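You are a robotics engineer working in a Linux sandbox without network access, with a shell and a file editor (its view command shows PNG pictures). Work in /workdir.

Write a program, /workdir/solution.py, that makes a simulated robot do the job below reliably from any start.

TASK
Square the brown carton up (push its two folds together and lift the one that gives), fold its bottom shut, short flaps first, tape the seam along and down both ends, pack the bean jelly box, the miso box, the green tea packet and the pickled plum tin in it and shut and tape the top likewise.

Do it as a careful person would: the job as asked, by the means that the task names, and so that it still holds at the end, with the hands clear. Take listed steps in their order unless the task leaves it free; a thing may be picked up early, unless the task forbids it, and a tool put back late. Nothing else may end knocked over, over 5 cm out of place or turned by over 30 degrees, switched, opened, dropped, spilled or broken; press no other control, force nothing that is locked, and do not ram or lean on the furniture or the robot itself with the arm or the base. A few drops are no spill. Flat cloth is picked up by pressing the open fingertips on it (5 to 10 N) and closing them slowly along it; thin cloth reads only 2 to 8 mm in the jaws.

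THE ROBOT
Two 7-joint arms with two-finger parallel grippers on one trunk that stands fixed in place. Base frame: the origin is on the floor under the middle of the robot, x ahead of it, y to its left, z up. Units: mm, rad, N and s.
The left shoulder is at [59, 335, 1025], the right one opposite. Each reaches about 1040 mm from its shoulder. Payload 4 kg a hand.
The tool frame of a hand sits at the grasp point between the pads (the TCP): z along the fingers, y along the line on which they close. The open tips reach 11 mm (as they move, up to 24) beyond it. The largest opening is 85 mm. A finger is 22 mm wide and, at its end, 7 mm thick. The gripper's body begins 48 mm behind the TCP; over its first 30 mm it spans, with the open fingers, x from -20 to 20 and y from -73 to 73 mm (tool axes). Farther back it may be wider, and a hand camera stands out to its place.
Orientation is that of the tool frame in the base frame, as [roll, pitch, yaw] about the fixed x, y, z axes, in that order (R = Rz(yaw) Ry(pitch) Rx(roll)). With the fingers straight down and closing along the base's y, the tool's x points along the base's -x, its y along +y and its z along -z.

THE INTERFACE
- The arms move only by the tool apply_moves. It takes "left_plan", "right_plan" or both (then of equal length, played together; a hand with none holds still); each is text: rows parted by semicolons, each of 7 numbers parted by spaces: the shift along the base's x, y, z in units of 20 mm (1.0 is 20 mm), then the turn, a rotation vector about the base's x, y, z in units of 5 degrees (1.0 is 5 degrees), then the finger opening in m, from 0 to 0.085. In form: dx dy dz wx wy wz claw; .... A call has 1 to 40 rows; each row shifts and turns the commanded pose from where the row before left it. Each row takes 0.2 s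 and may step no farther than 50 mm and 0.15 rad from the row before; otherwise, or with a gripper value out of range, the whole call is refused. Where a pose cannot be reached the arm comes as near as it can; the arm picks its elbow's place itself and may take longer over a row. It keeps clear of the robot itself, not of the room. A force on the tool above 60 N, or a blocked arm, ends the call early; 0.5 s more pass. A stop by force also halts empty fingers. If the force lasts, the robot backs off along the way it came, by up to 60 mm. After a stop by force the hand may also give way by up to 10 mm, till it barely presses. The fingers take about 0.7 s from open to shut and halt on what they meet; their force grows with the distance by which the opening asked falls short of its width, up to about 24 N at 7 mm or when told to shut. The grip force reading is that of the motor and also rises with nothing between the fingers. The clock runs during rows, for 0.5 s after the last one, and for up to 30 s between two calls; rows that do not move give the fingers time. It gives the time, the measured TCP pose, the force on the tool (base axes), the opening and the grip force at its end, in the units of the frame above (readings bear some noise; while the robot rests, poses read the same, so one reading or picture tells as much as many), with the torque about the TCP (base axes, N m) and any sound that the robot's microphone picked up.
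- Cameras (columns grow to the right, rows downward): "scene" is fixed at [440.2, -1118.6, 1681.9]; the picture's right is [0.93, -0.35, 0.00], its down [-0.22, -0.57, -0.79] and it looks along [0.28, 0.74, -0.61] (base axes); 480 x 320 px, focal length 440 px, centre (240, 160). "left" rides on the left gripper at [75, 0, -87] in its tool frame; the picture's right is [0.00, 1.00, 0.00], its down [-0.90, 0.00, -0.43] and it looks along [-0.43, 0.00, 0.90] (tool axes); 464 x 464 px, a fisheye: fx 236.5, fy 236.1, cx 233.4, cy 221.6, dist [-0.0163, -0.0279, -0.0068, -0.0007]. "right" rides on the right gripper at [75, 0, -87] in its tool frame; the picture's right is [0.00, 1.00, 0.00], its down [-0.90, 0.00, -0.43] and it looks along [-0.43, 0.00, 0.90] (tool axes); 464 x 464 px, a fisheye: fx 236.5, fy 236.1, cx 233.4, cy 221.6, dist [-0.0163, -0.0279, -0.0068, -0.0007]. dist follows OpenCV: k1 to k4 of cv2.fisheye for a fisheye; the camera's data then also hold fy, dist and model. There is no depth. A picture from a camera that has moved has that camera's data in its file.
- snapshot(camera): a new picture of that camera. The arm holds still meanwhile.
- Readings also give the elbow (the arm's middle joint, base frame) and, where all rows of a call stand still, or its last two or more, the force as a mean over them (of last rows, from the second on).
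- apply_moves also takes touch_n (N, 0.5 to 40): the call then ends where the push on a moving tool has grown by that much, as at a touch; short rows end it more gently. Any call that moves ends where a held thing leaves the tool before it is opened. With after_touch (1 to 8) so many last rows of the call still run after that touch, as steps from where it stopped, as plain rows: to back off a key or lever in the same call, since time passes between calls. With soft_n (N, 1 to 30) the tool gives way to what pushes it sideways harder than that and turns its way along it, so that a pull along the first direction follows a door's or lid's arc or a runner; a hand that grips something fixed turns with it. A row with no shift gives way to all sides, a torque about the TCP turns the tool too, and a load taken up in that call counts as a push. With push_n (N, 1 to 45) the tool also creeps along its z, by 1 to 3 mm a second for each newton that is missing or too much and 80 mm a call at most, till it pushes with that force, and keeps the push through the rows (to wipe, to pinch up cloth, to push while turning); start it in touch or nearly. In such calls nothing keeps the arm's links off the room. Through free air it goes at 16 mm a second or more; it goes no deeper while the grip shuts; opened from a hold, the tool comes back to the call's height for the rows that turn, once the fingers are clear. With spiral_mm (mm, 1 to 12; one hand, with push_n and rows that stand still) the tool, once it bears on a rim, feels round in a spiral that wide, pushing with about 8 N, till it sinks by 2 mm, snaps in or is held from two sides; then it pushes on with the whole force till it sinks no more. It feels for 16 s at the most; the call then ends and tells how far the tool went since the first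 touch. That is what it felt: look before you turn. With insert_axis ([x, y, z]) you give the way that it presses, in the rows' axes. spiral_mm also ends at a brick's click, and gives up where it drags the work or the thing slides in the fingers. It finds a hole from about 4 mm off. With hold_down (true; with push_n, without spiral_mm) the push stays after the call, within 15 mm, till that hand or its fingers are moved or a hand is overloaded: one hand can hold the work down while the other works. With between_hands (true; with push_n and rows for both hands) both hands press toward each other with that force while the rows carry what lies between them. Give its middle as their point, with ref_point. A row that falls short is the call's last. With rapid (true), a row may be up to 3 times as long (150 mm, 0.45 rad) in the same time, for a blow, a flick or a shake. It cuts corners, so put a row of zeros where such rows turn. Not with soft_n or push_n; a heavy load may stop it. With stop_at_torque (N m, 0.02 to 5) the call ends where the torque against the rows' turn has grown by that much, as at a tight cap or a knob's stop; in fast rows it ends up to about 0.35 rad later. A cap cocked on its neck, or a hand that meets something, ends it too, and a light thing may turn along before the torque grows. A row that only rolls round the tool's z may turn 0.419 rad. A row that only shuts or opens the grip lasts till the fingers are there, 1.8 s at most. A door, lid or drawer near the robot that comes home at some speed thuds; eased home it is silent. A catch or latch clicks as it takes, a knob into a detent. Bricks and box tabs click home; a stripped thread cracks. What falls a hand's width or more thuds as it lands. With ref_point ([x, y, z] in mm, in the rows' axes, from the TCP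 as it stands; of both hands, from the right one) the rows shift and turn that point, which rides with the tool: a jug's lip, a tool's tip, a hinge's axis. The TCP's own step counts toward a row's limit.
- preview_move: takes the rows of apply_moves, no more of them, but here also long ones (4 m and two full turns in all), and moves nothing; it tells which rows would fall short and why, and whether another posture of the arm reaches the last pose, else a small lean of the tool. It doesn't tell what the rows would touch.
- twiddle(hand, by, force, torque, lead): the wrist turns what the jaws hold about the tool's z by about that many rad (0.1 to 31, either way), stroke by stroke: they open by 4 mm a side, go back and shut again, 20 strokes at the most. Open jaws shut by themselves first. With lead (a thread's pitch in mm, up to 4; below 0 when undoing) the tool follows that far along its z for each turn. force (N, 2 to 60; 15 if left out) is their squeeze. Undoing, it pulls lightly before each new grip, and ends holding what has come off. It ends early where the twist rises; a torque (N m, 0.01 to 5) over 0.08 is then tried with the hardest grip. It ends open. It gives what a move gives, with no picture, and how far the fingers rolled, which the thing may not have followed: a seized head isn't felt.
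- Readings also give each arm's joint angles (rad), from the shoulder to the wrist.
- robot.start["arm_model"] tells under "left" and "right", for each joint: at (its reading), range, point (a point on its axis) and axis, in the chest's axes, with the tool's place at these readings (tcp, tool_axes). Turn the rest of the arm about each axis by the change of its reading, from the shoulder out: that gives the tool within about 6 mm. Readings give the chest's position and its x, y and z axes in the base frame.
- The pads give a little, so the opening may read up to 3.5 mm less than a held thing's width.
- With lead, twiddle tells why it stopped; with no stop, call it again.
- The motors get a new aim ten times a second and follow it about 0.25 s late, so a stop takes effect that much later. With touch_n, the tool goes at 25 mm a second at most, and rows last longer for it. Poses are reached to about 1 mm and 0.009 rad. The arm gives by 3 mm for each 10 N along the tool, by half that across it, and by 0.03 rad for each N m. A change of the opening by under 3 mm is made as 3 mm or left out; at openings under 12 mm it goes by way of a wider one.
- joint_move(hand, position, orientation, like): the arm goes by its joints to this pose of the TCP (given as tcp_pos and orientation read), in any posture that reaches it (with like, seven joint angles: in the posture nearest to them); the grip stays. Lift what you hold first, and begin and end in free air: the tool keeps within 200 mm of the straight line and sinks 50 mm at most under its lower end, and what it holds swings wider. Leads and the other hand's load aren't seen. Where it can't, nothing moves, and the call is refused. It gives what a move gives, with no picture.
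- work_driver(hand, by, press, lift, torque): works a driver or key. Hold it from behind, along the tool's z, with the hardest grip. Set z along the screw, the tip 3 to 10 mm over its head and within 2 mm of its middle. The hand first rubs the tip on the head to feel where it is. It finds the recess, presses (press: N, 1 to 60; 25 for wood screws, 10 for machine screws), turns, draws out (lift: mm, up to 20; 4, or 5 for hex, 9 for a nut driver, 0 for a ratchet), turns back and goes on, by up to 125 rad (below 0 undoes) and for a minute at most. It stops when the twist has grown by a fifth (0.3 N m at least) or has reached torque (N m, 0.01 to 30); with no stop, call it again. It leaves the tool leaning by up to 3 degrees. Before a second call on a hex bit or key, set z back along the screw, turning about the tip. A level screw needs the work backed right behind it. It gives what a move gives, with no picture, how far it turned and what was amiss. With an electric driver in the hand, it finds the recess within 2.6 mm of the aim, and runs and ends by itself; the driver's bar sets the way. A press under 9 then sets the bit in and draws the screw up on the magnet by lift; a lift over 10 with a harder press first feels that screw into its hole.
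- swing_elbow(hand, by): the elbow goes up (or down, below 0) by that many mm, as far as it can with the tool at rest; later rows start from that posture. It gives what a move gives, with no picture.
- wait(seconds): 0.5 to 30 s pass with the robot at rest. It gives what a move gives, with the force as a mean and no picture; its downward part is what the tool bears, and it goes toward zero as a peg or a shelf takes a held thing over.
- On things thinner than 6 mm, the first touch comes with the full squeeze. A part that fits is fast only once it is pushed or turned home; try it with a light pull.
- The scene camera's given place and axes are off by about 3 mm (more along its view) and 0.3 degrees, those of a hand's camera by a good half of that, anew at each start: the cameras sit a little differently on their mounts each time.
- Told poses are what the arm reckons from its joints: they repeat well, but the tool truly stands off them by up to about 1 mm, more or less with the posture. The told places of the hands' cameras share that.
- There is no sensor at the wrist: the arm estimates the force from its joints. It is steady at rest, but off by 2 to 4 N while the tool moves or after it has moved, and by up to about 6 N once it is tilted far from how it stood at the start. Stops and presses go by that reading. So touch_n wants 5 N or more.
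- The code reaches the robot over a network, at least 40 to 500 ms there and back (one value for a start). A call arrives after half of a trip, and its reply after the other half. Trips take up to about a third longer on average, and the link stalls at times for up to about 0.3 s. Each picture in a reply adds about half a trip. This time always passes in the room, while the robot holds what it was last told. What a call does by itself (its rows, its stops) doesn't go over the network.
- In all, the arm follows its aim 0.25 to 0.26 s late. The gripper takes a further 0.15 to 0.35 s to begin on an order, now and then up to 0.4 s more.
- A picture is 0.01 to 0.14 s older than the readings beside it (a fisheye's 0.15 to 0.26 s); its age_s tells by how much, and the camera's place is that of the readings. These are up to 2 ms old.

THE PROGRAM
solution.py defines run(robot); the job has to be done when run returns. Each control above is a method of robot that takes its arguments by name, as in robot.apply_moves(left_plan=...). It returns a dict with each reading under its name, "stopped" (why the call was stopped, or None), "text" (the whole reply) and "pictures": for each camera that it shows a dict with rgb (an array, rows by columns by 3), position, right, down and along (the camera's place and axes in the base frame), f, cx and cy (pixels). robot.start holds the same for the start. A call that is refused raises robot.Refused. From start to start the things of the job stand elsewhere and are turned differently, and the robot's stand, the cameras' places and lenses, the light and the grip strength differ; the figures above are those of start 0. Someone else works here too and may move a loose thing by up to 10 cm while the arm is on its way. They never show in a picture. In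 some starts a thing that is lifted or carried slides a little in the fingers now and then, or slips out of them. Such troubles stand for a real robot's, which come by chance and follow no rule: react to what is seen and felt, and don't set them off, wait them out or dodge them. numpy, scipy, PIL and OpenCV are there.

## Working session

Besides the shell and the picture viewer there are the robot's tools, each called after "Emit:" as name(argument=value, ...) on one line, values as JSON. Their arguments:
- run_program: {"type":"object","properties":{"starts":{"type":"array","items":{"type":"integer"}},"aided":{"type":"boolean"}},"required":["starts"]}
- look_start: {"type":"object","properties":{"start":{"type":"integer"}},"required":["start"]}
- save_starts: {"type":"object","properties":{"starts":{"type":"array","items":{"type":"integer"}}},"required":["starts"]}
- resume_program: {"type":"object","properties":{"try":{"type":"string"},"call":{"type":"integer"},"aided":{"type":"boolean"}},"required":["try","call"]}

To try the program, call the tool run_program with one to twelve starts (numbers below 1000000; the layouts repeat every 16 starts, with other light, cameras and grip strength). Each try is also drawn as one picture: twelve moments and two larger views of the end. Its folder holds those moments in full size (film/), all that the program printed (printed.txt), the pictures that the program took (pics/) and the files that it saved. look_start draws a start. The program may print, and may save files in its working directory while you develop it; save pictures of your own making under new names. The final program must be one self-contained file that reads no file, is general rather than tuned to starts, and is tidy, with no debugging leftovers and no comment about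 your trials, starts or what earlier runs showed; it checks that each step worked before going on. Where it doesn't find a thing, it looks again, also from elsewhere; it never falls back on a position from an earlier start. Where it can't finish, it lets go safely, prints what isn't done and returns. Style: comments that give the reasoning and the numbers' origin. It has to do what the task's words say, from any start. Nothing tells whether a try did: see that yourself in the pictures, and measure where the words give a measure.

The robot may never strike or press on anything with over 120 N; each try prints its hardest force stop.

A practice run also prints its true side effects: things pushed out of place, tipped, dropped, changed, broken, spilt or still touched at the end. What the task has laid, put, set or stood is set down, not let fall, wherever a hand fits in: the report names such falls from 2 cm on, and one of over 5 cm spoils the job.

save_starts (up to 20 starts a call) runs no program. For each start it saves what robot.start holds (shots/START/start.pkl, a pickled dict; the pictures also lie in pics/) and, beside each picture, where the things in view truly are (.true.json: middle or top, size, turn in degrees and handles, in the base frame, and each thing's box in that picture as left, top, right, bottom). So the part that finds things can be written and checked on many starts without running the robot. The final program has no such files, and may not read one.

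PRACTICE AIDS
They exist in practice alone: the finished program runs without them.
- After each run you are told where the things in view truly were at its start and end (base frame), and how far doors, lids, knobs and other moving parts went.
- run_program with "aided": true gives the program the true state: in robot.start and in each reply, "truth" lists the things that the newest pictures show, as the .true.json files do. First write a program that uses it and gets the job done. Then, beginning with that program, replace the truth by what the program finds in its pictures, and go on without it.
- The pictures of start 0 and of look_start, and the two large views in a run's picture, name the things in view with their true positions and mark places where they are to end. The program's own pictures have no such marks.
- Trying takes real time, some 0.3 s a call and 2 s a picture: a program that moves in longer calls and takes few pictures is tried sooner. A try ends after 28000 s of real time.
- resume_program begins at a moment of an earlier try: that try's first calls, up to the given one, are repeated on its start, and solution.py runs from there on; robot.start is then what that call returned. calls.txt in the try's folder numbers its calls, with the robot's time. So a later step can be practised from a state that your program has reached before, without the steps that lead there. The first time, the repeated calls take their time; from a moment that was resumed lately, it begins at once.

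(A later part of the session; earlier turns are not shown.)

```bash
cd /workdir && cat src/60_vision.py
```

```text
# ---------------------------------------------------------------------------------------
# Seeing
# ---------------------------------------------------------------------------------------

# A tint is (log red/green, log green/blue) less that of the grey mat, which takes out shade and colour cast.
# For each colour, as measured in pictures: its tint's direction, how far that may be off, and its least size.
COLOURS = {"card": (60, 24, 0.16), "orange": (54, 18, 0.3), "red": (-1, 18, 0.28), "purple": (-38, 16, 0.2),
           "green": (136, 36, 0.08), "deep green": (133, 18, 0.3)}
GREY, WOOD = np.array([0.08, 0.12]), np.array([0.21, 0.26])     # the mat itself, to within 0.17; the table's tint


class View:
    """A picture, its camera, and how far along each pixel's ray the robot is in the way."""

    def __init__(self, picture, robot_balls=(), grey=GREY):
        self.rgb = np.asarray(picture["rgb"])[..., :3].astype(np.float32)
        self.place = np.array(picture["position"], float)
        self.axes = np.column_stack([picture[k] for k in ("right", "down", "along")]).astype(float)
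        self.focal = np.array([picture["f"], picture.get("fy", picture["f"])])
        self.middle = np.array([picture["cx"], picture["cy"]]) - 0.5    # counted from the first pixel's middle
        self.dist = np.array(picture["dist"]) if picture.get("model") == "fisheye" else None

        # The cameras squeeze what is nearly white together; the second term draws it apart again.
        smooth = cv2.GaussianBlur(self.rgb, (0, 0), 0.9)
        logs = np.log(smooth + 6) - 0.15 * np.log(1.04 - smooth / 255)
        self.raw_tint = logs[..., :2] - logs[..., 1:]
        self.against(grey)
        # Shadows have edges too, so brightness counts for less than tint.
        features = np.dstack([self.raw_tint, logs.mean(2) / 3])
        self.slopes = np.gradient(features, axis=1), np.gradient(features, axis=0)

        self.free = np.full(self.rgb.shape[:2], 1e4, np.float32)
        for *centre, radius in sorted(robot_balls, key=lambda ball: -norm(ball[:3] - self.place)):
            away, radius = norm(centre - self.place), max(radius + 4, 8)
            if (centre - self.place) @ self.axes[:, 2] > radius + 15:
                pixel = self.project(np.array(centre))[0]
                cv2.circle(self.free, pixel.astype(int), int(1.1 * self.focal[0] * np.arcsin(radius / away)), away - radius, -1)

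    def against(self, grey):
        """Works out how much each pixel is like each colour, given the mat's own tint."""
        self.tint = (self.raw_tint - grey).astype(np.float32)
        size, hue = norm(self.tint), bearing(self.tint)
        self.like = {name: np.clip((width - np.abs(hue - middle)) / 8 + 0.5, 0, 1) * np.clip(1.5 * size / least - 1, 0, 1)
                     for name, (middle, width, least) in COLOURS.items()}
        return self

    def grey(self, points):
        """The camera's colour cast, from points all over the table: the mat's is the common tint that goes with the wood's."""
        pixels, seen = self.shows(points)
        tints = self.sample(self.raw_tint, pixels[seen])
        common = lambda offset, within: (cdist(tints + offset, tints) < within).sum(1)
        return tints[(common(0, 0.025) * (common(WOOD, 0.06) + 5) * (norm(tints - GREY) < 0.2)).argmax()]

    def project(self, points):
        """The pixels of points, and which of them lie in the picture."""
        local = (points - self.place) @ self.axes
        if self.dist is None:
            plane, ahead = local[..., :2] / np.maximum(local[..., 2:], 1), local[..., 2] > 1
        else:
            off = norm(local[..., :2]) + 1e-9
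            angle = np.arctan2(off, local[..., 2])
            bent = angle * (1 + np.polyval(np.append(self.dist[::-1], 0), angle ** 2))
            plane, ahead = local[..., :2] * col(bent / off), angle < 1.06    # beyond, the lens's rim is dark
        pixels = self.middle + self.focal * plane
        return pixels, ahead & (pixels > 1).all(-1) & (pixels < np.array(self.rgb.shape[1::-1]) - 2).all(-1)

    def shows(self, points):
        """The same, but leaving out the points that the robot hides."""
        pixels, seen = self.project(points)
        return pixels, seen & (norm(points - self.place) < self.sample(self.free, pixels, cv2.INTER_NEAREST))

    @staticmethod
    def sample(image, pixels, how=cv2.INTER_LINEAR):
        flat = pixels.reshape(-1, 2).astype(np.float32)
        padded = np.resize(flat, (len(flat) // 1000 + 1, 1000, 2))      # remap takes no very long rows
        values = cv2.remap(image, padded, None, how, borderMode=cv2.BORDER_REPLICATE)
        return values.reshape(-1, *image.shape[2:])[:len(flat)].reshape(*pixels.shape[:-1], *image.shape[2:])

    def likeness(self, pixels, colours):
        """How much the pixels have their colours, which are given along the last axis."""
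        like = np.zeros(pixels.shape[:-1])
        for name in set(colours) & set(COLOURS):
            like[..., colours == name] = self.sample(self.like[name], pixels[..., colours == name, :])
        return like

    def cast(self, points, solids):
        """For the rays through points: how far they go till they meet a block, which that is, and its face's normal."""
        axes = solids[:, 3:12].reshape(-1, 3, 3).astype(np.float32)
        start = apply(flip(axes), self.place - solids[:, :3]).T[:, :, None].astype(np.float32)
        way = axes.transpose(2, 0, 1) @ unit(points - self.place).T.astype(np.float32) + 1e-9
        half = np.copysign(solids[:, 12:].T[:, :, None].astype(np.float32), way)
        enter = (-half - start) / way
        reach = np.where((enter.max(0) < ((half - start) / way).min(0)) & (enter.max(0) > 0), enter.max(0), 1e4)
        first, each = reach.argmin(0), np.arange(len(points))
        return reach[first, each], first, axes[first, :, enter[:, first, each].argmax(0)]


def on_blocks(solids, which, local):
    """Points that are given in their blocks' own frames."""
    return solids[which, :3] + apply(solids[which, 3:12].reshape(-1, 3, 3), local)


def block_edges(solids, step):
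    """Points along all edges that aren't very short: their block, their place in its frame, and the edge's direction there."""
    found = []
    for k, half in enumerate(solids[:, 12:]):
        for axis in np.flatnonzero(half > 2.5):
            count = int(np.ceil(2 * half[axis] / step))
            found += [(k, *np.roll((t, a, b), axis) * half, *np.eye(3)[axis])
                      for t in (2 * np.arange(count) + 1) / count - 1 for a in (-1, 1) for b in (-1, 1)]
    found = np.array(found)
    return found[:, 0].astype(int), found[:, 1:4], found[:, 4:]


class Fit:
    """Lays a model over the edges in some views.

    model(numbers) gives its blocks, and colours one colour for each block. The numbers are
    sought within about spread of those at the start; others are blocks that may hide it.
    """

    OFFSETS = np.arange(-20, 20.1, 0.5)     # mm to either side of an edge of the model

    def __init__(self, views, model, colours, start, spread, others, random):
        self.views, self.model, self.colours, self.others = views, model, np.append(colours, "none"), others
        self.numbers, spread = np.array(start, float), np.array(spread, float)
        solids = model(self.numbers)
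        self.edges = block_edges(solids, np.clip(np.ptp(corners(solids), axis=(0, 1)).max() / 22, 5, 14))
        for share, blurs in ((1, (5, 3.5, 2.5, 2)), (0.25, (2, 1.5, 1.5))):
            slopes, marks = self.marks(spread)
            self.support = self.worth = self.grasp = 0.0
            if len(marks) < 10:
                return
            best, each = np.zeros((1, len(spread))), np.arange(len(marks))
            for k, blur in enumerate(blurs):
                blurred = np.minimum(marks @ np.exp(-(self.OFFSETS[:, None] - self.OFFSETS) ** 2 / (2 * blur ** 2)), 1)
                steps = best[random.integers(len(best), size=500)]
                steps[20:] += random.normal(0, share * 0.5 ** k, (480, len(spread)))
                found = blurred[each, np.clip(np.rint(steps @ slopes * 2).astype(int) + 40, 0, 80)]
                # What the views don't tell stays as it was.
                order = np.argsort(dot(*[steps + (self.numbers - start) / spread] * 2) - found.sum(1))[:12]
                best, found = steps[order], found[order[0]]
            self.numbers = self.numbers + best[:4].mean(0) * spread
        self.support, self.worth = found.mean(), (found - 0.25).sum()
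        # How many edge points hold it in the way in which it is least sure; a round thing's turn doesn't count.
        levers = np.array([slope / np.abs(slope).max() for slope in slopes[:3] if np.abs(slope).max() > 1.2])
        self.grasp = np.linalg.eigvalsh(levers * found @ levers.T)[0]

    def convincing(self, support=0.44):
        """Right fits have 0.44 to 0.9 of their edges borne out; wrong ones that line up with some of them, about 0.35."""
        return self.support > support and self.worth > 12 and self.grasp > 2.5

    def marks(self, spread):
        """For each edge point in view: how each number shifts it, and how well the picture's edges beside it would suit."""
        which, local, direction = self.edges
        solids = self.model(self.numbers)
        points = on_blocks(solids, which, local)
        ways = on_blocks(solids, which, local + direction) - points
        shifts = np.array([on_blocks(self.model(self.numbers + step / 20), which, local) - points for step in np.diag(spread)]) * 20
        everything, slopes, marks = np.vstack([solids, self.others]), [np.zeros((len(spread), 0))], [np.zeros((0, 81))]
        for view in self.views:
            sideways, away = np.cross(ways, unit(points - view.place)), norm(points - view.place)
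            use = np.flatnonzero(view.shows(points)[1] & (norm(sideways) > 0.4) & (away > 60) & (away < 800))
            use = use[view.cast(points[use], everything)[0] > away[use] - 2.5]
            # An edge shows where the rays on its two sides meet different colours, slopes or depths.
            sideways = unit(sideways[use])
            (far, one, face), (other_far, two, other_face) = (view.cast(points[use] + sideways * s, everything) for s in (-1.7, 1.7))
            colours = [self.colours[np.where(f < 1e4, np.minimum(k, len(solids)), -1)] for f, k in ((far, one), (other_far, two))]
            real = (colours[0] != colours[1]) | (colours[0] != "none") & ((np.abs(dot(face, other_face)) < 0.8) | (np.abs(far - other_far) > 25))
            use, sideways = use[real], sideways[real]
            if not len(use):
                continue
            pixels, seen = view.shows(points[use] + self.OFFSETS[:, None, None] * sideways)
            normal = unit(pixels[41] - pixels[39])
            steep = norm(sum(view.sample(slope, pixels) * normal[:, k:k + 1] for k, slope in enumerate(view.slopes)))
            mark = steep ** 2 / (steep ** 2 + 0.015 ** 2) * seen * (steep > np.roll(steep, 1, 0)) * (steep >= np.roll(steep, -1, 0))
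            for side, own, beside in ((-1, colours[0][real], colours[1][real]), (1, colours[1][real], colours[0][real])):
                like = view.likeness(pixels + normal * side * 2.5, np.where(own == "none", beside, own))
                mark *= np.where(own == "none", 1 - 0.5 * like, 0.25 + 0.75 * like)
            slopes.append(dot(shifts[:, use], sideways))
            marks.append(mark.T)
        return np.hstack(slopes), np.vstack(marks)


def likely_places(views, solids, colours, centre, reach, swing, random, count):
    """Distinct shifts (up to reach) and turns about centre (up to swing) that fill the blocks' outline, and no more, with their colours."""
    areas, size = solids[:, 12] * solids[:, 13], norm(level(corners(solids) - centre)).mean() / 2
    which = random.choice(len(solids), 200, p=areas / areas.sum())
    points = on_blocks(solids, which, (solids[which, 12:] + size / 2) * random.uniform(-1, 1, (200, 3)))
    hits = [view.cast(points, solids)[:2] for view in views]
    expected = [(np.where(far < 1e4, 1, -1), np.array(colours)[np.where(far < 1e4, first, which)]) for far, first in hits]

    def rate(moves, some=200):
        placed = centre + level(moves)[:, None] + (points[:some] - centre) @ flip(turn(Z, moves[:, 2]))
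        return sum((seen * (view.likeness(pixels, colour[:some]) - 0.5)) @ sign[:some]
                   for view, (sign, colour) in zip(views, expected) for pixels, seen in [view.shows(placed)])

    moves = random.uniform(-1, 1, (4000, 3)) * (reach, reach, swing)
    rates, chosen = rate(moves, 70), []
    for _ in range(count):
        best = moves[rates.argmax()]
        rates[norm((moves - best) * (1, 1, np.radians(size))) < 0.7 * size] = -np.inf
        for step in size / np.array([4, 6, 10, 16]):
            tries = best + np.vstack([0 * Z, random.normal(0, step, (40, 3)) * (1, 1, np.degrees(1 / size))])
            best = tries[rate(tries).argmax()]
        chosen.append(best)
    return chosen


def find(views, guesses, others, reach, swing, random):
    """The thing that suits the pictures best, and its fit: one of the guesses, shifted up to reach and turned up to swing."""
    def fit(guess, numbers):
        found = Fit(views, lambda n: guess.moved(n).looks(), guess.colours, numbers, (8, 8, 5, 3), others, random)
        return guess.moved(found.numbers), found

    tried = []
    for guess in guesses:
        moves = likely_places(views, guess.looks(), guess.colours, guess.centre, reach, swing, random, 6)
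        tried += [fit(guess, (*move, 0)) for move in [0 * Z] + moves]
    # A second fit starts with the right edges in sight, and is no longer drawn toward a poor start.
    expected, *rivals = (fit(thing, np.zeros(4)) for thing, _ in tried[:1] + sorted(tried[1:], key=lambda t: -t[1].worth)[:3])
    rival = max(rivals, key=lambda t: t[1].worth)
    return expected if expected[1].worth > 0.87 * rival[1].worth else rival


def find_room(views):
    """The table's front edge and its end at the side wall.

    The wood is a warmer colour than floor and wall, so in a view from above the two lines are those,
    square to each other, across which the warmth rises the most. The tray, the one green thing, lies near both.
    """
    step, best = 5, (-np.inf, None)
    grid = vec(*np.meshgrid(np.arange(-300, 1500, step), np.arange(-1200, 1200, step), indexing="ij"), TABLE)
    shown = [(view, *view.project(grid)) for view in views]
    green = sum(view.sample(view.like["green"], pixels) * seen * (view.sample(view.rgb, pixels)[..., 1] > 60) for view, pixels, seen in shown)
    tray = grid.reshape(-1, 3)[cv2.GaussianBlur(green, (0, 0), 80 / step).argmax()]
    rise, count = 0, 0
    for view, pixels, seen in shown:
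        colour = cv2.GaussianBlur(view.sample(view.rgb, pixels), (0, 0), 1) + 8
        about = grid[::3, ::3][norm(grid[::3, ::3] - tray) < 450]
        cast = view.grey(about).sum() if view.shows(about)[1].sum() > 300 else GREY.sum()
        seen = cv2.erode(seen.astype(np.uint8), np.ones((7, 7)))
        warmth = np.clip(np.log(colour[..., 0] / colour[..., 2]) - cast, 0, WOOD.sum())
        rise, count = rise + np.stack(np.gradient(warmth), -1) * col(seen), count + seen
    rise = (rise / col(np.maximum(count, 1))).astype(np.float32)
    depth, left = np.meshgrid(np.arange(-330, 700, step), np.arange(-1000, 600, step), indexing="ij")
    for yaw in np.arange(-60, 60.1, 1.0):
        deep, leftward = heading(yaw), heading(yaw + 90)
        places = tray + col(depth) * deep + col(left) * leftward
        turned = cv2.remap(rise, ((places - grid[0, 0]) / step)[..., 1::-1].astype(np.float32), None, cv2.INTER_LINEAR)
        front = np.clip(turned @ deep[:2], -0.03, 0.03).sum(1)
        front = front[:50] - front[5:55]    # it falls again at the mat, 25 mm behind the edge
        row = front.argmax()
        wall = np.clip(-turned @ leftward[:2], -0.03, 0.03)[row:row + 150, -80:].sum(0)
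        if front[row] + wall.max() > best[0]:
            best = front[row] + wall.max(), Room(places[row, wall.argmax() - 80], yaw)
    return best[1]
```

```bash
cd /workdir && sed -n 1,420p src/80_job.py
```

```text
# ---------------------------------------------------------------------------------------
# Knowing where things are
# ---------------------------------------------------------------------------------------

class Scene:
    """Where everything is thought to be, and the looking that keeps that true."""

    def __init__(self, robot):
        self.bot = Bot(robot)
        self.greys = dict.fromkeys(HANDS, GREY)
        self.room = self.carton = None
        self.things = {}    # by name, what lies about
        self.packed = {}    # by name, what is in the carton, in the carton's own frame
        self.grip = None    # while the right hand has the gun: the tool's place and axes in the gun's frame
        self.busy = set()   # the hands that hold flaps down
        self.taken = None   # the name of what has been picked up and not yet put down, and the hand

    def contents(self, carton=None):
        carton = carton or self.carton
        return [thing.turned(carton.axes, carton.centre + carton.axes @ thing.centre) for thing in self.packed.values()]

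    def around(self, carton=None, without=()):
        """Everything that can be bumped into. Things that are to stay untouched count larger, by what they may be off."""
        carton = carton or self.carton
        unexplored = self.room.table + np.r_[70 * Z, np.zeros(12)]
        return np.vstack([self.room.table, self.room.rest, carton.solids() if carton else unexplored]
                         + [thing.solids() for thing in self.contents(carton)]
                         + [thing.solids(9 if name == TRAY else 4) for name, thing in self.things.items() if name not in without])

    def nearest(self, point):
        """The hands, the one with the shorter way to a point first."""
        return sorted(HANDS, key=lambda h: norm(self.bot.arms[h].shoulder - point))

    def view(self, hand):
        self.bot.call("snapshot", camera=hand)
        return View(self.bot.last["pictures"][hand], np.vstack([self.bot.balls(h, False) for h in HANDS]), self.greys[hand])

    def look_at(self, hand, target, turned=0):
        """Takes a hand to where it sees a point from as high above as it can."""
        bot, solids = self.bot, self.around()
        home = bearing(bot.arms[hand].shoulder - target) + turned
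        looks = ((plan_look, bot, hand, target, solids, bot.told[hand].gap, (300, 420), (home - 50, home + 50), (0, lean)) for lean in (20, 45, 65))
        bot.begin(best_plan(bot, "look", looks), solids)

    def stand_back(self, hand, postures=()):
        """Takes a hand to where it sees the carton, clear of the other arm as that is now and in these postures."""
        bot, solids = self.bot, self.around()
        other = np.vstack([bot.balls(OTHER[hand])] + [bot.arms[OTHER[hand]].balls(q, 85) for q in postures])
        look = (clear_of, other, plan_look, bot, hand, self.carton.centre, solids, bot.told[hand].gap)
        bot.begin(best_plan(bot, "stand back", [look]), solids)

    def hiding(self, name):
        """The blocks that may hide a thing."""
        others = [self.carton, *self.contents(), *self.things.values()]
        return np.vstack([NOTHING] + [thing.solids() for thing in others if thing and thing.name not in (name, TRAY)])

    def search(self, guesses, views, reach=120, swing=30):
        """Finds a thing near one of some guesses; where these views don't show it, free hands look again from elsewhere.

        Gives the thing, and whether the hands could stay where they were.
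        """
        name, centre = guesses[0].name, guesses[0].centre
        hands = [h for h in self.nearest(centre) if h not in self.busy | self.bot.carrying]
        for again, turned in enumerate((0, 60, -60, 0, 120, None)):
            thing, fit = find(views, guesses, self.hiding(name), reach + 40 * again, min(swing + 30 * again, 180), self.bot.random)
            # It takes less to show that a thing is where it was.
            if fit.convincing(0.33 if near(thing, guesses[0]) else 0.44 - 0.015 * again):
                return thing, not again
            if turned is None or not hands:
                raise Trouble("I could not find the " + name)
            hand = hands[again // 3 % len(hands)]
            with contextlib.suppress(NoWay):
                self.look_at(hand, centre, turned)
            views = [self.view(hand)]

    def review(self, views, but):
        """Looks at whatever else lies near the hands. Tells whether all of it is still where it was, within what plans allow."""
        still = True
        for name, thing in self.things.items():
            if name not in (but, *(self.taken or ())) and min(distance(self.bot.place(h), thing.solids()) for h in HANDS) < 170:
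                seen, fit = find(views, [thing], self.hiding(name), 110, 30, self.bot.random)
                if fit.convincing(0.55):
                    self.things[name], still = seen, still and near(seen, thing, 14, 180 if name == TIN else 10)
        return still

    def survey(self):
        """The tray is looked for on the table's left third, the carton on its middle and the gun on its right."""
        room = self.room = find_room([View(picture) for picture in self.bot.robot.start["pictures"].values()])
        at = lambda left, depth=180: room.corner + room.deep * col(depth) + room.leftward * col(left)
        for hand, left in zip(HANDS, (-330, -950)):
            self.look_at(hand, at(left))
        views, random = [], self.bot.random
        for hand in HANDS:
            view = self.view(hand)
            self.greys[hand] = view.grey(at(random.uniform(-1350, -20, 3000), random.uniform(30, 400, 3000)))
            views.append(view.against(self.greys[hand]))
        # Flat cartons lie with their bottom flaps toward the packer.
        flat = Carton(at(-650), np.column_stack([room.leftward, Z, room.deep]), 2).resting()
        carton = self.search([flat], views, 250, 50)[0]
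        for name, left, swing in ((GUN, -950, 90), (TRAY, -330, 90)):
            self.things[name] = self.search([Thing(name, at(left), turn(Z, room.yaw)).resting()], views, 250, swing)[0]
        for name in GOODS:
            guess = Thing(name, self.things[TRAY].centre, self.things[TRAY].axes).resting(TABLE + TRAY_FLOOR)
            self.things[name] = self.search([guess], views, 120, 90)[0]
        self.carton = carton

    def see_carton(self, *rivals):
        """Looks where the carton is, or whether one of these rival states is nearer the truth.

        Tells whether the hands, and the things beside them, have stayed where they were.
        """
        views = [self.view(h) for h in HANDS]
        if not self.busy:
            self.carton, stayed = self.search([self.carton, *rivals], views)
            return stayed and self.review(views, "carton")
        # Held down, it can't have gone far; and the hands that hold it may see next to nothing of it.
        carton, fit = find(views, [self.carton], NOTHING, 10, 4, self.bot.random)
        if fit.convincing() and near(carton, self.carton, 40, 15):
            self.carton = carton
        return True

    def see_flaps(self, walls, searched=False):
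        """Measures how far some upper flaps are folded."""
        views = [self.view(h) for h in HANDS]
        for wall in walls:
            state = lambda n: self.carton.folded(wall, n[3]).moved(n * (1, 1, 1, 0))
            fits = [Fit(views, lambda n: state(n).looks(), Carton.colours, (0, 0, 0, angle), (5, 5, 3, 7), NOTHING, self.bot.random)
                    for angle in range(0, 91, 10)]
            # Without clear evidence to the contrary, the flap is where it should be.
            best = max(fits, key=lambda f: f.worth - min(abs(f.numbers[3] - self.carton.flaps[1, wall]) / 4, 5))
            if best.convincing():
                self.carton = state(best.numbers)
            elif not searched:      # the whole carton may have slid
                self.see_carton(self.carton.folded(walls, 10))
                return self.see_flaps(walls, True)

    def see_thing(self, name, hand):
        """The same for any other thing."""
        views = [self.view(hand)]
        self.things[name], stayed = self.search([self.things[name]], views, swing=45)
        return stayed and self.review(views, name)

    def note_packed(self, thing):
        axes = self.carton.axes
        self.packed[thing.name], self.taken = thing.turned(axes.T, (thing.centre - self.carton.centre) @ axes), None
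        del self.things[thing.name]

    def find_fallen(self, name, hand):
        """What has slipped out of a hand may lie on any side: on the table, on the tray, or in the carton."""
        carton, below = self.carton, self.bot.place(hand)
        sides = [np.eye(3), turn(X, 90), turn(Y, 90), turn(X, 180)][:3 + (name == TIN)]
        if name == GUN:     # on its edge, it rests on its handle's end and on its roll or its roller
            sides[1:] = turn(Y, -21) @ turn(X, -90), turn(Y, 6.5) @ turn(X, 90), turn(X, 180)
        self.things.pop(name, None)
        if name != GUN and (np.abs((below - carton.centre) @ carton.axes)[:2] < (LONG / 2, WIDE / 2)).all():
            guesses = [Thing(name, below, side).resting(carton.centre[2] - HIGH / 2 + SUNK) for side in sides]
            self.things[name], fit = find([self.view(h) for h in HANDS], guesses, self.hiding(name), 80, 180, self.bot.random)
            return self.note_packed(self.things[name])
        with contextlib.suppress(NoWay):
            self.look_at(hand, level(below, TABLE))
        guesses = [Thing(name, below, side).resting(TABLE + TRAY_FLOOR / 2 * (name != GUN)) for side in sides]
        self.things[name] = self.search(guesses, [self.view(hand)], 200, 180)[0]

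    def hold_gun(self, grip):
        """Notes how the right hand holds the gun, or (None) that it doesn't."""
        self.grip = grip
        self.bot.arms["right"].load = (np.zeros((0, 5)) if grip is None
                                       else np.hstack([(GUN_BALLS[:, :3] - grip[0]) @ grip[1], GUN_BALLS[:, 3:]]))

    def see_grip(self):
        """Between the pads the gun can slide two ways and pivot. Tells whether its roller is still where it was."""
        place, tool, grip, view = self.bot.place("right"), self.bot.tool("right"), self.grip, self.view("right")
        slid = lambda n: (grip[0] + vec(n[0], 0, n[1]), turn(Y, n[2]) @ grip[1])

        def gun(held):
            return Thing(GUN, place - tool @ held[1].T @ held[0], tool @ held[1].T)

        fits = [Fit([view], lambda n: gun(slid(n)).looks(), gun(grip).colours, (along, 0, pivot), (5, 5, 4), NOTHING, self.bot.random)
                for pivot in range(-32, 33, 8) for along in (-20, 0, 20)]
        best = max(fits, key=lambda f: f.worth - norm(f.numbers) / 4)
        if best.support < 0.45:
            raise Trouble("the tape gun is not in the hand as it should be")
        self.hold_gun(slid(best.numbers))
        roller = [held.centre + held.axes @ ROLLER for held in (gun(grip), gun(self.grip))]
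        return norm(roller[1] - roller[0]) < 5


# ---------------------------------------------------------------------------------------
# The job
# ---------------------------------------------------------------------------------------

class Job(Scene):
    def __init__(self, robot):
        super().__init__(robot)
        self.spot = self.seam = None        # where the carton is worked on, and its seam's bearing
        self.folds, self.holding = {}, None     # each hand's plan for its long flap; the left hand's pose on both
        self.gun_home = self.gun_taken = None   # where the gun belongs, if it was slid nearer, and where it was picked up

    def plan(self, what, plans, idle):
        """The best of some plans. If the idle hand leaves no way, it is planned without, and then stands back farther."""
        try:
            return best_plan(self.bot, what, plans())
        except NoWay:
            if not idle:
                raise
        plan = best_plan(self.bot, what, [(clear_of, self.bot.balls(idle)[:1], *option) for option in plans()])
        self.stand_back(idle, plan.joints[OTHER[idle]][::2])
        return plan

    def prepare(self, what, plans, name="carton", hand=None, idle=None):
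        """Plans a step and goes to its start. There, and again just above a thing, it looks whether that has been moved."""
        def unmoved():
            stayed = self.see_thing(name, hand) if hand else self.see_carton()
            return stayed and plan.follow(planned, self.things.get(name, self.carton))

        for _ in range(5):
            planned, plan = self.things.get(name, self.carton), self.plan(what, plans, idle)
            self.bot.begin(plan, self.around())
            if unmoved():
                if "hover" not in plan.stages:
                    return plan
                self.bot.play(plan, "hover")
                if unmoved():
                    return plan
        raise Trouble("the %s kept moving" % name)

    def check_squeeze(self, leftward, least, most):
        """Whether something between the hands holds them apart, by so many mm more than they were told."""
        bot = self.bot
        return least < sum(SIDE[h] * (bot.place(h) - bot.told[h].place) @ leftward for h in HANDS) < most

    def check_there(self, hand, slack):
        """Whether nothing keeps a hand more than slack mm from where it was told to be."""
        return norm(self.bot.place(hand) - self.bot.told[hand].place) < slack

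    def check_height(self, hand, least, most):
        """Whether a hand is kept so many mm higher than it was told to be."""
        return least < (self.bot.place(hand) - self.bot.told[hand].place)[2] < most

    def check_gap(self, hand, width):
        return -4.5 < self.bot.gap(hand) - width < 3

    def take(self, plan, stage, name, hand, width):
        """Goes down round a thing, feeling for anything in the way, and grips it."""
        bot = self.bot
        if not bot.play(plan, stage, step=8, touch_n=9):
            bot.grip(**{hand: 0})
            self.taken = name, hand
            if self.check_gap(hand, width):
                return
        raise Trouble("the fingers did not get hold of the " + name)

    def choose_spot(self):
        """Where the standing carton is worked on, and which way its seam runs.

        It has to stand on the table, clear of tray and gun, within both arms' reach; and the right
        wrist's straight way of 510 mm while taping has to stay in the ring that the wrist can reach.
        The left arm must get past the right shoulder to where its wrist is as it folds its long flap.
        """
        room, arms = self.room, self.bot.arms
        depth, left, seam = (a.ravel() for a in np.meshgrid(np.arange(100, 260, 10), np.arange(-1300, -200, 10), np.arange(-60, 21, 3)))
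        centre = room.corner + room.deep * col(depth) + room.leftward * col(left)
        far, across = heading(seam), heading(seam + 90)
        outline = centre[:, None] + np.stack([far * a * LONG / 2 + across * b * WIDE / 2
                                              for a in (-1, 0, 1) for b in (-1, 0, 1)], 1)
        wrist = [centre + far * a - across * 268 + Z * z - arms["right"].shoulder
                 for a, z in ((170, 480), (-200, 480), (-390, 290))]
        handle = centre[:, None] - far[:, None] * col([280, 330, 380]) + Z * 250
        span = {h: norm(level(centre - arms[h].shoulder)) for h in HANDS}
        passing = np.cross(arms["right"].shoulder - arms["left"].shoulder, unit(level(centre + across * 205 - arms["left"].shoulder)))[:, 2]
        scores = np.array([(room.depth(outline).min(1) + 35) / 20, (distance(outline, self.things[TRAY].solids()).min(1) - 15) / 35,
                           (distance(outline + Z * 30, self.things[GUN].solids()).min(1) - 30) / 50, (distance(handle, room.rest).min(1) - 20) / 30,
                           (REACH[1] - norm(wrist[0])) / 40, (np.minimum(norm(wrist[1]), norm(wrist[2])) - REACH[0]) / 42,
                           (distance(wrist[2] + arms["right"].shoulder, room.rest) - 42) / 22, (passing - 290) / 22])
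        merit = (np.minimum(scores.min(0), 1) - np.maximum(span["left"], span["right"] - 80) / 300
                 - np.maximum(span["left"] - 560, 0) * (span["left"] < span["right"] - 150) / 1500 - np.abs(seam + 30) / 300)
        self.spot, self.seam = centre[merit.argmax()], float(seam[merit.argmax()])

    def slidings(self, hand):
        """How to slide the flat carton so that its folds are nearer to the arms and have room.

        A push on its far edge can turn it, but takes it only 15 degrees aside; farther aside, it has to be drawn.
        """
        carton, room = self.carton, self.room
        length, yaw, slip = (a.ravel() for a in np.meshgrid(np.arange(40, 170, 10), np.arange(-36, 37, 3), np.r_[-10:11:5, -90:91:15]))
        drawn = np.abs(slip) > 15
        start = bearing(carton.axes[:, 2])
        way = -heading(start + yaw / 2 + slip) * col(length)

        def at(t, along, far):
            return carton.centre + way * t + heading(start + yaw * t + 90) * along + heading(start + yaw * t) * far

        half = (LONG + WIDE) / 2
        sides = lambda t: np.stack([at(t, a, f) for a in (-half, half) for f in np.linspace(-1, 1, 9) * (HIGH / 2 + FLAP)], 1)
        beside = np.vstack([self.things[TRAY].solids(), self.things[GUN].solids()])
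        gaps = [distance(sides(t), beside).min(1) for t in (0.3, 0.6, 1)]
        folds = {h: at(1, half * SIDE[h], 0) for h in HANDS}
        # An arm that leans by 30 degrees reaches 860 mm over the table; a turn takes 3 mm of way for each degree.
        # When the squared carton is turned, the left wrist starts 185 mm beyond where the left fold is now.
        scores = ([(930 - norm(level(folds[h] - self.bot.arms[h].shoulder))) / 70 for h in HANDS]
                  + [(norm(level(at(1, half + 185, 0) - self.bot.arms["left"].shoulder)) - REACH[0]) / 45]
                  + [(room.depth(folds[h]) - 45) / 8 for h in HANDS]
                  + [(distance(folds[h], beside) - 20) / 40 for h in HANDS]
                  + [gaps[0] / 10, gaps[1] / 15, gaps[2] / 28])
        possible = (3 * np.abs(yaw) <= length * ~drawn) & (room.depth(carton.centre + way) > 45)
        merit = np.minimum(1, np.min(scores, 0)) - length / 800 - np.abs(yaw) / 300 - np.minimum(np.abs(slip), 30) / 150
        best = np.where(possible, merit, -np.inf).argmax()
        goal = carton.turned(turn(Z, yaw[best]), carton.centre + way[best])
        return [(plan_shift if drawn[best] else plan_slide, hand, carton, goal, self.around)]

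    def squarings(self):
        # Leaning over at 135 degrees, the left wall must pass above the tray and what is on it.
        carton = self.carton
        fold = carton.wall(0)[0] + carton.axes[:, 0] * LONG / 2
        free = distance(fold + carton.axes[:, 2] * col(np.linspace(-127, 127, 9)), self.things[TRAY].solids()).min()
        return ((plan_squaring, carton, slide, self.around) for slide in np.clip(np.array([75, 120, 45]) - free, 0, 110))

    def slide_carton(self):
        bot, hand = self.bot, self.nearest(self.carton.centre)[0]
        self.stand_back(OTHER[hand])
        plan = self.prepare("slide the carton", lambda: self.slidings(hand), idle=OTHER[hand])
        bot.play(plan, "down", step=8)
        bot.play(plan, "push", step=6, angle=0.03)
        bot.play(plan, "leave")
        self.carton = plan.outcome()
        self.see_carton()

    def lift_fold(self, higher):
        """Pushes the flat carton's folds together and lifts the one that gives, with the right tips so many mm higher than usual."""
        bot = self.bot
        plan, leftward = self.prepare("square the carton", self.squarings), self.carton.axes[:, 0]
        bot.play(plan, "down")
        bot.play(plan, "low", step=4)
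        if not all(self.check_there(h, 4) for h in HANDS):
            bot.retreat()
            raise NoWay("something lies beside the carton's folds")
        # Heights count to a millimetre here, so the arms' own small misses are made up for. The left tips may graze the table.
        shift = {h: Z * (bot.told[h].place[2] - bot.place(h)[2] + more) for h, more in zip(HANDS, (-1.2, higher))}
        # A carton that is lifted without opening stays 22 mm longer than one that has opened to 40 degrees;
        # left tips that ride up over their fold rise by its 5 mm.
        for stage, least, most in (("squeeze", 14, 40), ("crack", 3, 18), ("raise", -4, 30)):
            bot.play(plan, stage, shift=shift, step=3, angle=0.06)
            if not (self.check_squeeze(leftward, least, most) and self.check_height("left", -9, 3.5)):
                bot.retreat()
                self.see_carton(self.carton.but(skew=6).resting())      # once it has been raised, it no longer lies quite flat
                return
        bot.play(plan, "upright", step=7, angle=0.06)
        bot.play(plan, "let go", step=25)
        bot.play(plan, "beyond", step=8)
        bot.call("wait", seconds=15)    # card creeps: the creases take their set only after some seconds
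        bot.play(plan, "back", step=8)
        bot.play(plan, "leave")
        flat, self.carton = self.carton, plan.outcome().but(skew=88).resting()
        self.see_carton(flat)

    def square(self):
        """A tip that is too high passes over the fold, one that is too low gives it no lever: so other heights are tried.

        The carton is slid first where the hands can't get at both folds, or would be too stretched to turn it afterwards.
        """
        heights, fold = [0, -1.3, 1.3, -2.6, 0], self.carton.axes[:, 0] * (LONG + WIDE) / 2
        if self.carton.skew < 70 and max(norm(level(self.carton.centre + fold * SIDE[h] - self.bot.arms[h].shoulder)) for h in HANDS) > 870:
            self.slide_carton()
        for _ in range(8):
            if self.carton.skew > 70 or not heights:
                break
            try:
                self.lift_fold(heights[0])
                del heights[0]
            except NoWay:
                self.slide_carton()
        if self.carton.skew < 70:
            raise Trouble("the carton's fold did not give")

    def quarter_turn(self, index, end):
        """Turns the carton about one of its axes (by index) toward having its end (+1 or -1) up."""
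        def plans():
            carton = self.carton
            axis = carton.axes[:, index] * np.sign(carton.axes[:, index] @ heading(self.room.yaw / 2 + 90))
            senses = [s for s in (1, -1) if (turn(axis, 90 * s) @ carton.axes[:, 2])[2] * end > -0.5]
            wanted = wrap(self.seam + 90 * index - bearing(axis), 180)
            for yaw, spot in ((np.clip(wanted, -25, 25), self.spot), (0, carton.centre)):
                for driver, sense in itertools.product(self.nearest(carton.centre), senses):
                    yield (plan_quarter_turn, carton, axis, sense, driver, yaw, spot, self.around)

        plan = self.prepare("turn the carton", plans)
        self.bot.play(plan, "near")
        self.bot.play(plan, "take", step=5)
        self.bot.play(plan, "turn", step=12, angle=0.07)
        self.bot.play(plan, "set", step=5)
        self.bot.play(plan, "leave")
        unturned, self.carton = self.carton, plan.outcome()
        self.see_carton(unturned.but(centre=level(self.carton.centre, unturned.centre[2])))

    def stand(self, end):
        """Turns the carton till its end (+1 or -1, in its present frame) is up."""
        for _ in range(5):
            upright = self.carton.axes[2]
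            if upright[2] * end > 0.7:
                return
            self.quarter_turn(0 if abs(upright[1]) > 0.7 else 1, end)
        raise Trouble("the carton would not turn")

    def put_in_place(self):
        """Draws the standing carton to the spot, its seam the right way; and sets it square, unless tape does that."""
        def plans():
            carton = self.carton
            upright = [i for i in range(4) if carton.flaps[1, i] < 15]
            for yaw in sorted((self.seam, self.seam + 180), key=lambda a: abs(wrap(a - bearing(carton.axes[:, 0])))):
                goal = carton.turned(turn(Z, yaw - bearing(carton.axes[:, 0])), level(self.spot, carton.centre[2]))
                for wall in sorted(upright, key=lambda i: norm(carton.wall(i)[0] - bot.arms[hand].shoulder) + 100 * (i % 2)):
                    walls = {hand: wall, OTHER[hand]: (wall + 2) % 4} if both else {hand: wall}
                    yield plan_drag, walls, carton, goal.but(skew=90) if both else goal, self.around

        bot, leeway = self.bot, 2.2 + 2 * (self.carton.flaps[1, [1, 3]].min() > 45)     # from 5 degrees on, short flaps bind
        for attempt in range(5):
            self.carton = self.carton.facing(self.seam)
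            off, turned = norm(level(self.carton.centre - self.spot)), abs(bearing(self.carton.axes[:, 0]) - self.seam)
```

```bash
cd /workdir && sed -n 420,800p src/80_job.py; cat src/90_run.py
```

```text
            off, turned = norm(level(self.carton.centre - self.spot)), abs(bearing(self.carton.axes[:, 0]) - self.seam)
            askew = self.carton.flaps[0].min() < 45 and abs(self.carton.skew - 90) > leeway + attempt / 4
            if off < 14 and turned < 4 and not askew:
                return
            both = askew and off < 40 and turned < 12
            hand = self.nearest(self.spot)[1 if both else 0]
            if not both:
                self.stand_back(OTHER[hand])
            try:
                plan = self.prepare("move the carton", plans, idle=None if both else OTHER[hand])
            except NoWay:
                if not both:
                    raise
                leeway = np.inf     # only one hand reaches an upright flap: the flaps will have to square it as they go in
                continue
            bot.play(plan, "near", step=12)
            bot.grip(**dict.fromkeys(plan.ways, 0))
            bot.play(plan, "drag", "set", gap=0, step=12, angle=0.07)
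            bot.grip(**dict.fromkeys(plan.ways, 26))
            bot.play(plan, "leave")
            self.carton = plan.outcome()
            self.see_carton()
        raise Trouble("the carton would not go to its place")

    def deepest(self, wall):
        """How far a short flap can be folded in before its tip meets what is packed."""
        inward = self.carton.axes[:, 0] * (2 - wall)
        tops = [corners(thing.solids())[..., 2].max() for thing in self.contents() if (thing.centre - self.carton.centre) @ inward > 0]
        room = self.carton.flap(wall)[0][2] - max(tops, default=0) - 3
        return 90 + np.degrees(np.arcsin(min(room / FLAP, 0.45)))

    def crease(self):
        """Folds each short flap in, so that it stays more than half shut."""
        bot, hands = self.bot, self.nearest(self.spot)
        for _ in range(7):
            self.put_in_place()
            wall = min((1, 3), key=lambda i: (self.carton.flaps[1, i] > 45, self.deepest(i)))
            if self.carton.flaps[1, wall] > 45:
                return
            self.stand_back(hands[1])
            try:
                plan = self.prepare("fold a short flap", lambda: [
                    (plan_crease, hands[0], self.carton, wall, self.deepest(wall) - less, self.around) for less in (0, 8)], idle=hands[1])
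            except NoWay:
                hands.reverse()
                continue
            bot.play(plan, "near")
            bot.play(plan, "edge", step=4)
            if self.carton.flaps[1, wall] < 10 and self.check_there(hands[0], 3):
                bot.retreat()       # the fingers have gone down beside the edge
                self.see_flaps([wall])
                continue
            bot.play(plan, "fold", step=6, angle=0.06)
            if self.check_there(hands[0], 9):
                bot.call("wait", seconds=8)     # for the crease to take its set
            bot.play(plan, "leave", step=12)
            self.carton = plan.outcome()
            self.see_flaps([wall])
        raise Trouble("a short flap would not fold")

    def fold_long(self, plan, hand):
        """Folding a long flap takes up to 15 N; far more means that it has met a short flap's edge."""
        bot, self.folds[hand] = self.bot, plan
        bot.play(plan, "near", only=hand, step=10)
        if bot.play(plan, "fold", only=hand, step=6, angle=0.06, touch_n=32):
            raise Trouble("a long flap jammed")
        bot.play(plan, "press", only=hand, step=6)
        if not self.check_height(hand, 4, HOLD + 2):
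            raise Trouble("a long flap did not fold")

    def fold_three(self):
        """Folds the short flaps, and one hand holds them down till the other one has folded a long flap onto them."""
        if self.busy:       # it has been tried before, and the flaps have sprung back since
            self.busy, self.carton = set(), self.carton.folded([1, 3], 0.6 * SPANNED)
            self.see_flaps([0, 1, 2, 3])
        self.crease()
        bot, (holder, helper) = self.bot, self.nearest(self.carton.centre)
        plan = self.prepare("fold a long flap", lambda: [(plan_long_flap, helper, self.carton, self.around, wall)
                                                         for wall in sorted((1, 3), key=self.deepest)])
        bot.play(plan, "over", only=holder)
        bot.play(plan, "catch", "span", only=holder, step=5, angle=0.05)
        self.carton, self.busy = self.carton.folded([1, 3], SPANNED), {holder}
        self.see_carton()
        plan.follow(plan.result, self.carton)
        self.fold_long(plan, helper)
        bot.play(plan, "withdraw", only=holder)
        bot.play(plan, "turn", only=helper, step=6)
        self.carton, self.busy = plan.outcome(), {helper}

    def reseat(self, hand):
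        """A hand that holds a long flap may have dragged the carton, and be in the other flap's way. Then it eases
        off and slides to its place. Tells whether it had to.
        """
        bot, plan = self.bot, self.folds[hand]
        plan.follow(plan.result, self.carton)
        seat = plan.poses("press", "turn")[hand][-1]
        off = norm(level(seat.place - bot.told[hand].place)) > 7
        bot.go({hand: [Pose(level(bot.place(hand), seat.place[2] + 20), bot.tool(hand), 0), seat + Z * 20] * int(off) + [seat]}, step=5)
        return off

    def fold_last(self):
        """Folds the other long flap, and leaves the left hand holding them all."""
        bot, hand, plan = self.bot, next(h for h in HANDS if h not in self.busy), None
        later = bot.arms["left"].balls(self.folds["left"].joints["left"][-1], 62) if hand == "right" else bot.balls("right")
        for _ in range(3):
            if not self.reseat(OTHER[hand]) and plan:
                break
            plan = self.prepare("fold a long flap", lambda: [(plan_long_flap, hand, self.carton, self.around, None, later)])
        self.fold_long(plan, hand)
        bot.play(plan, "turn", step=6, angle=0.06)
        bot.play(self.folds["left"], "spread", "hold", only="left", step=5)
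        bot.play(self.folds["right"], "leave", only="right")
        self.holding, self.busy = self.folds["left"].poses("spread")["left"][-1], {"left"}
        self.carton = self.carton.folded([0, 1, 2, 3], 90)
        self.see_carton()

    def slide_gun(self, goal):
        """goal() gives where the gun is to lie."""
        bot = self.bot
        plan = self.prepare("slide the tape gun", lambda: [(plan_gun_slide, self.things[GUN], goal(), self.around(without=[GUN]))], GUN, "right")
        self.take(plan, "on", GUN, "right", 22)
        bot.play(plan, "slide", gap=0, step=8, angle=0.04)
        bot.grip(right=50)
        bot.play(plan, "leave")
        self.things[GUN], self.taken = plan.outcome(), None

    def fetch_gun(self):
        """Brings a gun that has fallen back to about where, and how, it lay."""
        bot = self.bot
        for _ in range(5):
            if near(self.things[GUN], self.gun_taken, 80, 30):
                return
            plan = self.prepare("fetch the tape gun", lambda: [
                (plan_gun_fetch, self.things[GUN], self.gun_taken, self.around(without=[GUN]))], GUN, "right")
            gap = bot.told["right"].gap
            self.take(plan, "on", GUN, "right", 22 if gap < 60 else 55)
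            bot.play(plan, "slide", gap=0, step=10, angle=0.06)
            bot.grip(right=gap)
            bot.play(plan, "leave", step=12)
            self.find_fallen(GUN, "right")
        raise Trouble("the tape gun would not lie as it should")

    def take_gun(self):
        """The gun is carried by a steep grip; where the arm doesn't reach that, it first slides the gun nearer."""
        def excess():
            way = bot.arms["right"].shoulder - at_gun(self.things[GUN], grip, 0).back(WRIST).place
            return unit(level(way)), norm(way) - REACH[1] + 20

        def nearer():
            home.append(self.things[GUN])
            return home[-1].turned(np.eye(3), home[-1].centre + excess()[0] * (excess()[1] + 15))

        bot, grip, home = self.bot, gun_grip(), []
        if self.gun_taken:
            self.fetch_gun()
        if excess()[1] > 0:
            self.slide_gun(nearer)
            if not self.gun_taken:      # else it has only fallen there
                self.gun_home = self.gun_home or home[-1]
        plan = self.prepare("take the tape gun", lambda: [(plan_gun, self.things[GUN], grip, self.around())], GUN, "right")
        self.take(plan, "on", GUN, "right", 22)
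        lying = self.things.pop(GUN)
        self.gun_taken = self.gun_taken or lying
        self.hold_gun(grip)
        bot.carrying.add("right")
        bot.play(plan, "up", gap=0, step=10)
        self.see_grip()

    def roll(self, plan, stage, into, extra, bounds, give=4.8):
        """Rolls tape onto a face of the carton, and gives the shift into that face which this took.

        The tape sticks under 5 N or more, but 8 N prise the gun out of line. So the roller goes a
        little at a time, and its aim is corrected (within bounds) till the arm gives by so many mm.
        """
        bot = self.bot
        for pose in plan.poses(stage)["right"]:
            bot.go({"right": [pose + into * extra]}, step=6, angle=0.05)
            extra = np.clip(extra + give - (bot.told["right"].place - bot.place("right")) @ into, *bounds)
        return extra

    def roll_end(self, plan, stage, into):
        for more in (0, 3):
            since = len(self.bot.heard)
            extra = self.roll(plan, stage, into, more, (more, more + 6), 4.8 + more)
            if self.check_tape(since, 2):
                return {"right": into * extra}
        raise Trouble("the tape did not stick to the carton's end")

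    def check_tape(self, since, rips):
        """Whether tape has been heard coming off the roll so often, which it does every 18 mm, before it snapped."""
        return (self.bot.heard[since:] + ["snap"]).index("snap") >= rips

    def lay_tape(self, plan):
        bot, far = self.bot, self.carton.axes[:, 0]
        bot.play(plan, "lower", step=6)
        self.roll_end(plan, "up", -far)
        since = len(bot.heard)
        bot.play(plan, "over", only="right", step=6, angle=0.05)
        extra = self.roll(plan, "on", -Z, 0, (-6, 8))
        if not self.check_tape(since, 4):
            raise Trouble("the tape did not stick to the flaps")
        bot.play(plan, "make way", only="left", step=12)
        bot.play(plan, "brace", only="left", step=6)
        self.holding = plan.poses("brace")["left"][0] + Z * HOLD
        self.roll(plan, "along", -Z, extra, (extra - 3, extra + 3))
        bot.play(plan, "round", only="right", shift={"right": -Z * extra}, step=6, angle=0.05)
        shift = self.roll_end(plan, "down", far)
        if not self.check_tape(since, 13):
            raise Trouble("the tape did not stick all along the seam")
        for stage in ("cut", "cut again"):
            bot.play(plan, stage, only="right", shift=shift, step=4, angle=0.03)
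            if bot.heard[-1] == "snap":
                return
        if "snap" not in bot.heard[since:]:
            raise Trouble("the blade did not cut the tape")

    def tape(self):
        if self.grip:       # a try has failed, and the gun may have shifted in the fingers
            self.put_gun_back()
            self.see_carton()
        self.take_gun()
        bot, solids = self.bot, self.around()
        for _ in range(4):
            plan = best_plan(bot, "tape the seam", [(plan_tape, self.carton, self.grip, self.holding, solids)])
            bot.begin(plan, solids)
            if self.see_grip():
                break
        try:
            self.lay_tape(plan)
        except Trouble:
            # Going back the way it came would drag at the carton: the gun is drawn off along its handle.
            bot.go({"right": [Pose(bot.place("right"), bot.tool("right"), 0) - bot.tool("right") @ self.grip[1][0] * 70]})
            bot.trail = []
            raise
        bot.play(plan, "leave", only="right", step=10)
        bot.play(plan, "let go")
        self.busy, bot.trail = set(), []

    def put_gun_back(self):
        if not self.grip:
            self.take_gun()
        bot, solids = self.bot, self.around()
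        self.see_grip()
        if not self.busy:
            self.stand_back("left")
        for _ in range(4):
            grip = self.grip
            self.hold_gun(None)     # the plan is to bring the gun to the table, not to keep it clear of it
            try:
                plan = best_plan(bot, "put the tape gun back", [(plan_gun, self.gun_taken, grip, solids, 0)])
            finally:
                self.hold_gun(grip)
            bot.begin(plan, solids)
            if self.see_grip():
                break
        lying = plan.poses("on")["right"][0]
        bot.go({"right": [lying + Z * 15]})
        bot.go({"right": [lying + Z * -2]}, step=3)
        bot.carrying.clear()
        self.hold_gun(None)
        self.things[GUN], self.gun_taken, self.taken = self.gun_taken, None, None
        bot.grip(right=50)
        bot.go({"right": [p.opened(50) for p in plan.poses("start", "hover")["right"][::-1]]})
        bot.trail = []
        self.see_thing(GUN, "right")

    def finish_seam(self):
        if self.gun_taken:
            self.put_gun_back()
        self.see_carton()

    def slide_gun_home(self):
        if self.gun_home:
            self.slide_gun(lambda: self.gun_home)

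    def foot(self, name):
        """Where a thing is to stand. The hand fits in only on the carton's middle line, so there is a stack toward each end.

        They are kept as low as can be, for the short flaps must dip in to take a crease. With 12 mm
        left to the end walls, the longest things stand 16 mm apart.
        """
        def stacked(ends):
            """With the rest put toward these ends: how high it all gets, and where this thing stands."""
            spans = [(*np.sort(c[:, 0])[[0, -1]], c[:, 2].max()) for t in self.packed.values() for c in [np.vstack(corners(t.solids()))]]
            for (length, _, height), end in zip(sizes, ends):
                along, floor = end * min(LONG / 2 - 12 - length / 2, 62), SUNK - HIGH / 2
                under = [span for span in spans if span[0] - 4 < along + length / 2 and along - length / 2 < span[1] + 4]
                if under:
                    low, high, floor = max(under, key=lambda span: span[2])
                    along = np.clip((low + high) / 2, -abs(along), abs(along))
                spans.append((along - length / 2, along + length / 2, floor + height))
            low, high, top = spans[-len(sizes)]
            return round(max(span[2] for span in spans)), vec((low + high) / 2, 0, top - sizes[0][2])

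        rest = [name] + [other for other in GOODS if other in self.things and other != name]
        sizes = [self.things[other].outline()[0] for other in rest]
        return self.carton.centre + self.carton.axes @ min(map(stacked, itertools.product((1, -1), repeat=len(rest))), key=lambda s: s[0])[1]

    def pack(self, name):
        if name in self.packed:
            return
        bot, (hand, other) = self.bot, self.nearest(self.things[name].centre)
        self.stand_back(other)
        self.see_carton()
        self.put_in_place()
        carton = self.carton
        plan = self.prepare("pack the " + name, lambda: [
            (plan_pack, hand, self.things[name], spare, carton, self.foot(name), self.around(without=[TRAY]), self.around(without=[name]))
            for spare in (18, 12)], name, hand, other)
        width = self.things[name].outline()[0][1]
        self.take(plan, "near", name, hand, width)
        bot.carrying.add(hand)
        bot.play(plan, "lift", gap=0, step=12)
        plan.follow(carton, carton)
        bot.play(plan, "carry", gap=0, step=18)
        self.see_carton()
        if not plan.follow(carton, self.carton) or bot.play(plan, "in", gap=0, step=10, touch_n=12):
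            raise Trouble("the way into the carton was not free")
        # A touch that comes much too early is the other stack's edge: then the thing goes down nearer to its end wall.
        foot = (plan.outcome().centre - self.carton.centre) @ self.carton.axes
        shift, down = {hand: 0 * Z}, plan.poses("down")[hand][0]
        bot.go({hand: [down.opened(0) - 3 * Z]}, step=4, touch_n=7)
        if (bot.place(hand) - down.place)[2] > 15:
            shift[hand] = self.carton.axes[:, 0] * np.sign(foot[0]) * 8
            bot.go({hand: [bot.told[hand] + 8 * Z, bot.told[hand] + 8 * Z + shift[hand]]}, step=4)
            bot.go({hand: [down.opened(0) - 3 * Z + shift[hand]]}, step=4, touch_n=7)
        bot.carrying.clear()
        self.note_packed(plan.outcome().moved(np.append(shift[hand][:2], 0)))
        bot.grip(**{hand: width + 9})
        bot.trail = []
        bot.play(plan, "leave", shift=shift, step=15)

    def recover(self):
        """After trouble the hands go back, and what they had picked up and no longer hold is looked for."""
        self.bot.retreat()
        if self.taken and not self.bot.carrying:
            self.hold_gun(None)
            self.find_fallen(*self.taken)

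    def manage(self, name, step):
        """Tells whether a step got done. After trouble it is begun anew, from how things then stand."""
        for attempt in range(4):
            try:
                if attempt:
                    self.recover()
                step()
                self.bot.trail = []
                return True
            except (Trouble, self.bot.robot.Refused) as trouble:
                print("As I went to %s: %s." % (name, trouble))
        return False

    def give_up(self):
        """Puts down what is held and takes the hands off the carton."""
        def let_go(hand):
            self.bot.go({hand: [self.bot.told[hand].back(60) + Z * 60]}, touch_n=25)

        steps = [self.bot.retreat] + [lambda hand=hand: let_go(hand) for hand in self.busy]
        for step in steps + [lambda: self.grip and self.put_gun_back(), self.slide_gun_home]:
            with contextlib.suppress(Trouble, self.bot.robot.Refused):
                step()

    def steps(self):
        def seal(end):
            return [("fold the %s's short flaps and a long one" % end, self.fold_three), ("fold its last flap", self.fold_last),
                    ("tape the " + end, self.tape), ("put the tape gun back", self.finish_seam)]

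        return ([("find the things", self.survey), ("choose where to work", self.choose_spot), ("square the carton", self.square),
                 ("stand the carton bottom up", lambda: self.stand(-1)), ("put it in place", self.put_in_place)]
                + seal("bottom")
                + [("turn the carton over", lambda: self.stand(-1)), ("put it in place", self.put_in_place)]
                + [("pack the " + name, lambda name=name: self.pack(name)) for name in GOODS]
                + seal("top") + [("slide the tape gun home", self.slide_gun_home)])


def run(robot):
    job = Job(robot)
    steps = job.steps()
    for k, (name, step) in enumerate(steps):
        if not job.manage(name, step):
            job.give_up()
            print("Not done: %s." % "; ".join(name for name, _ in steps[k:]))
            return
    print("The carton is packed, and taped shut at both ends.")
```

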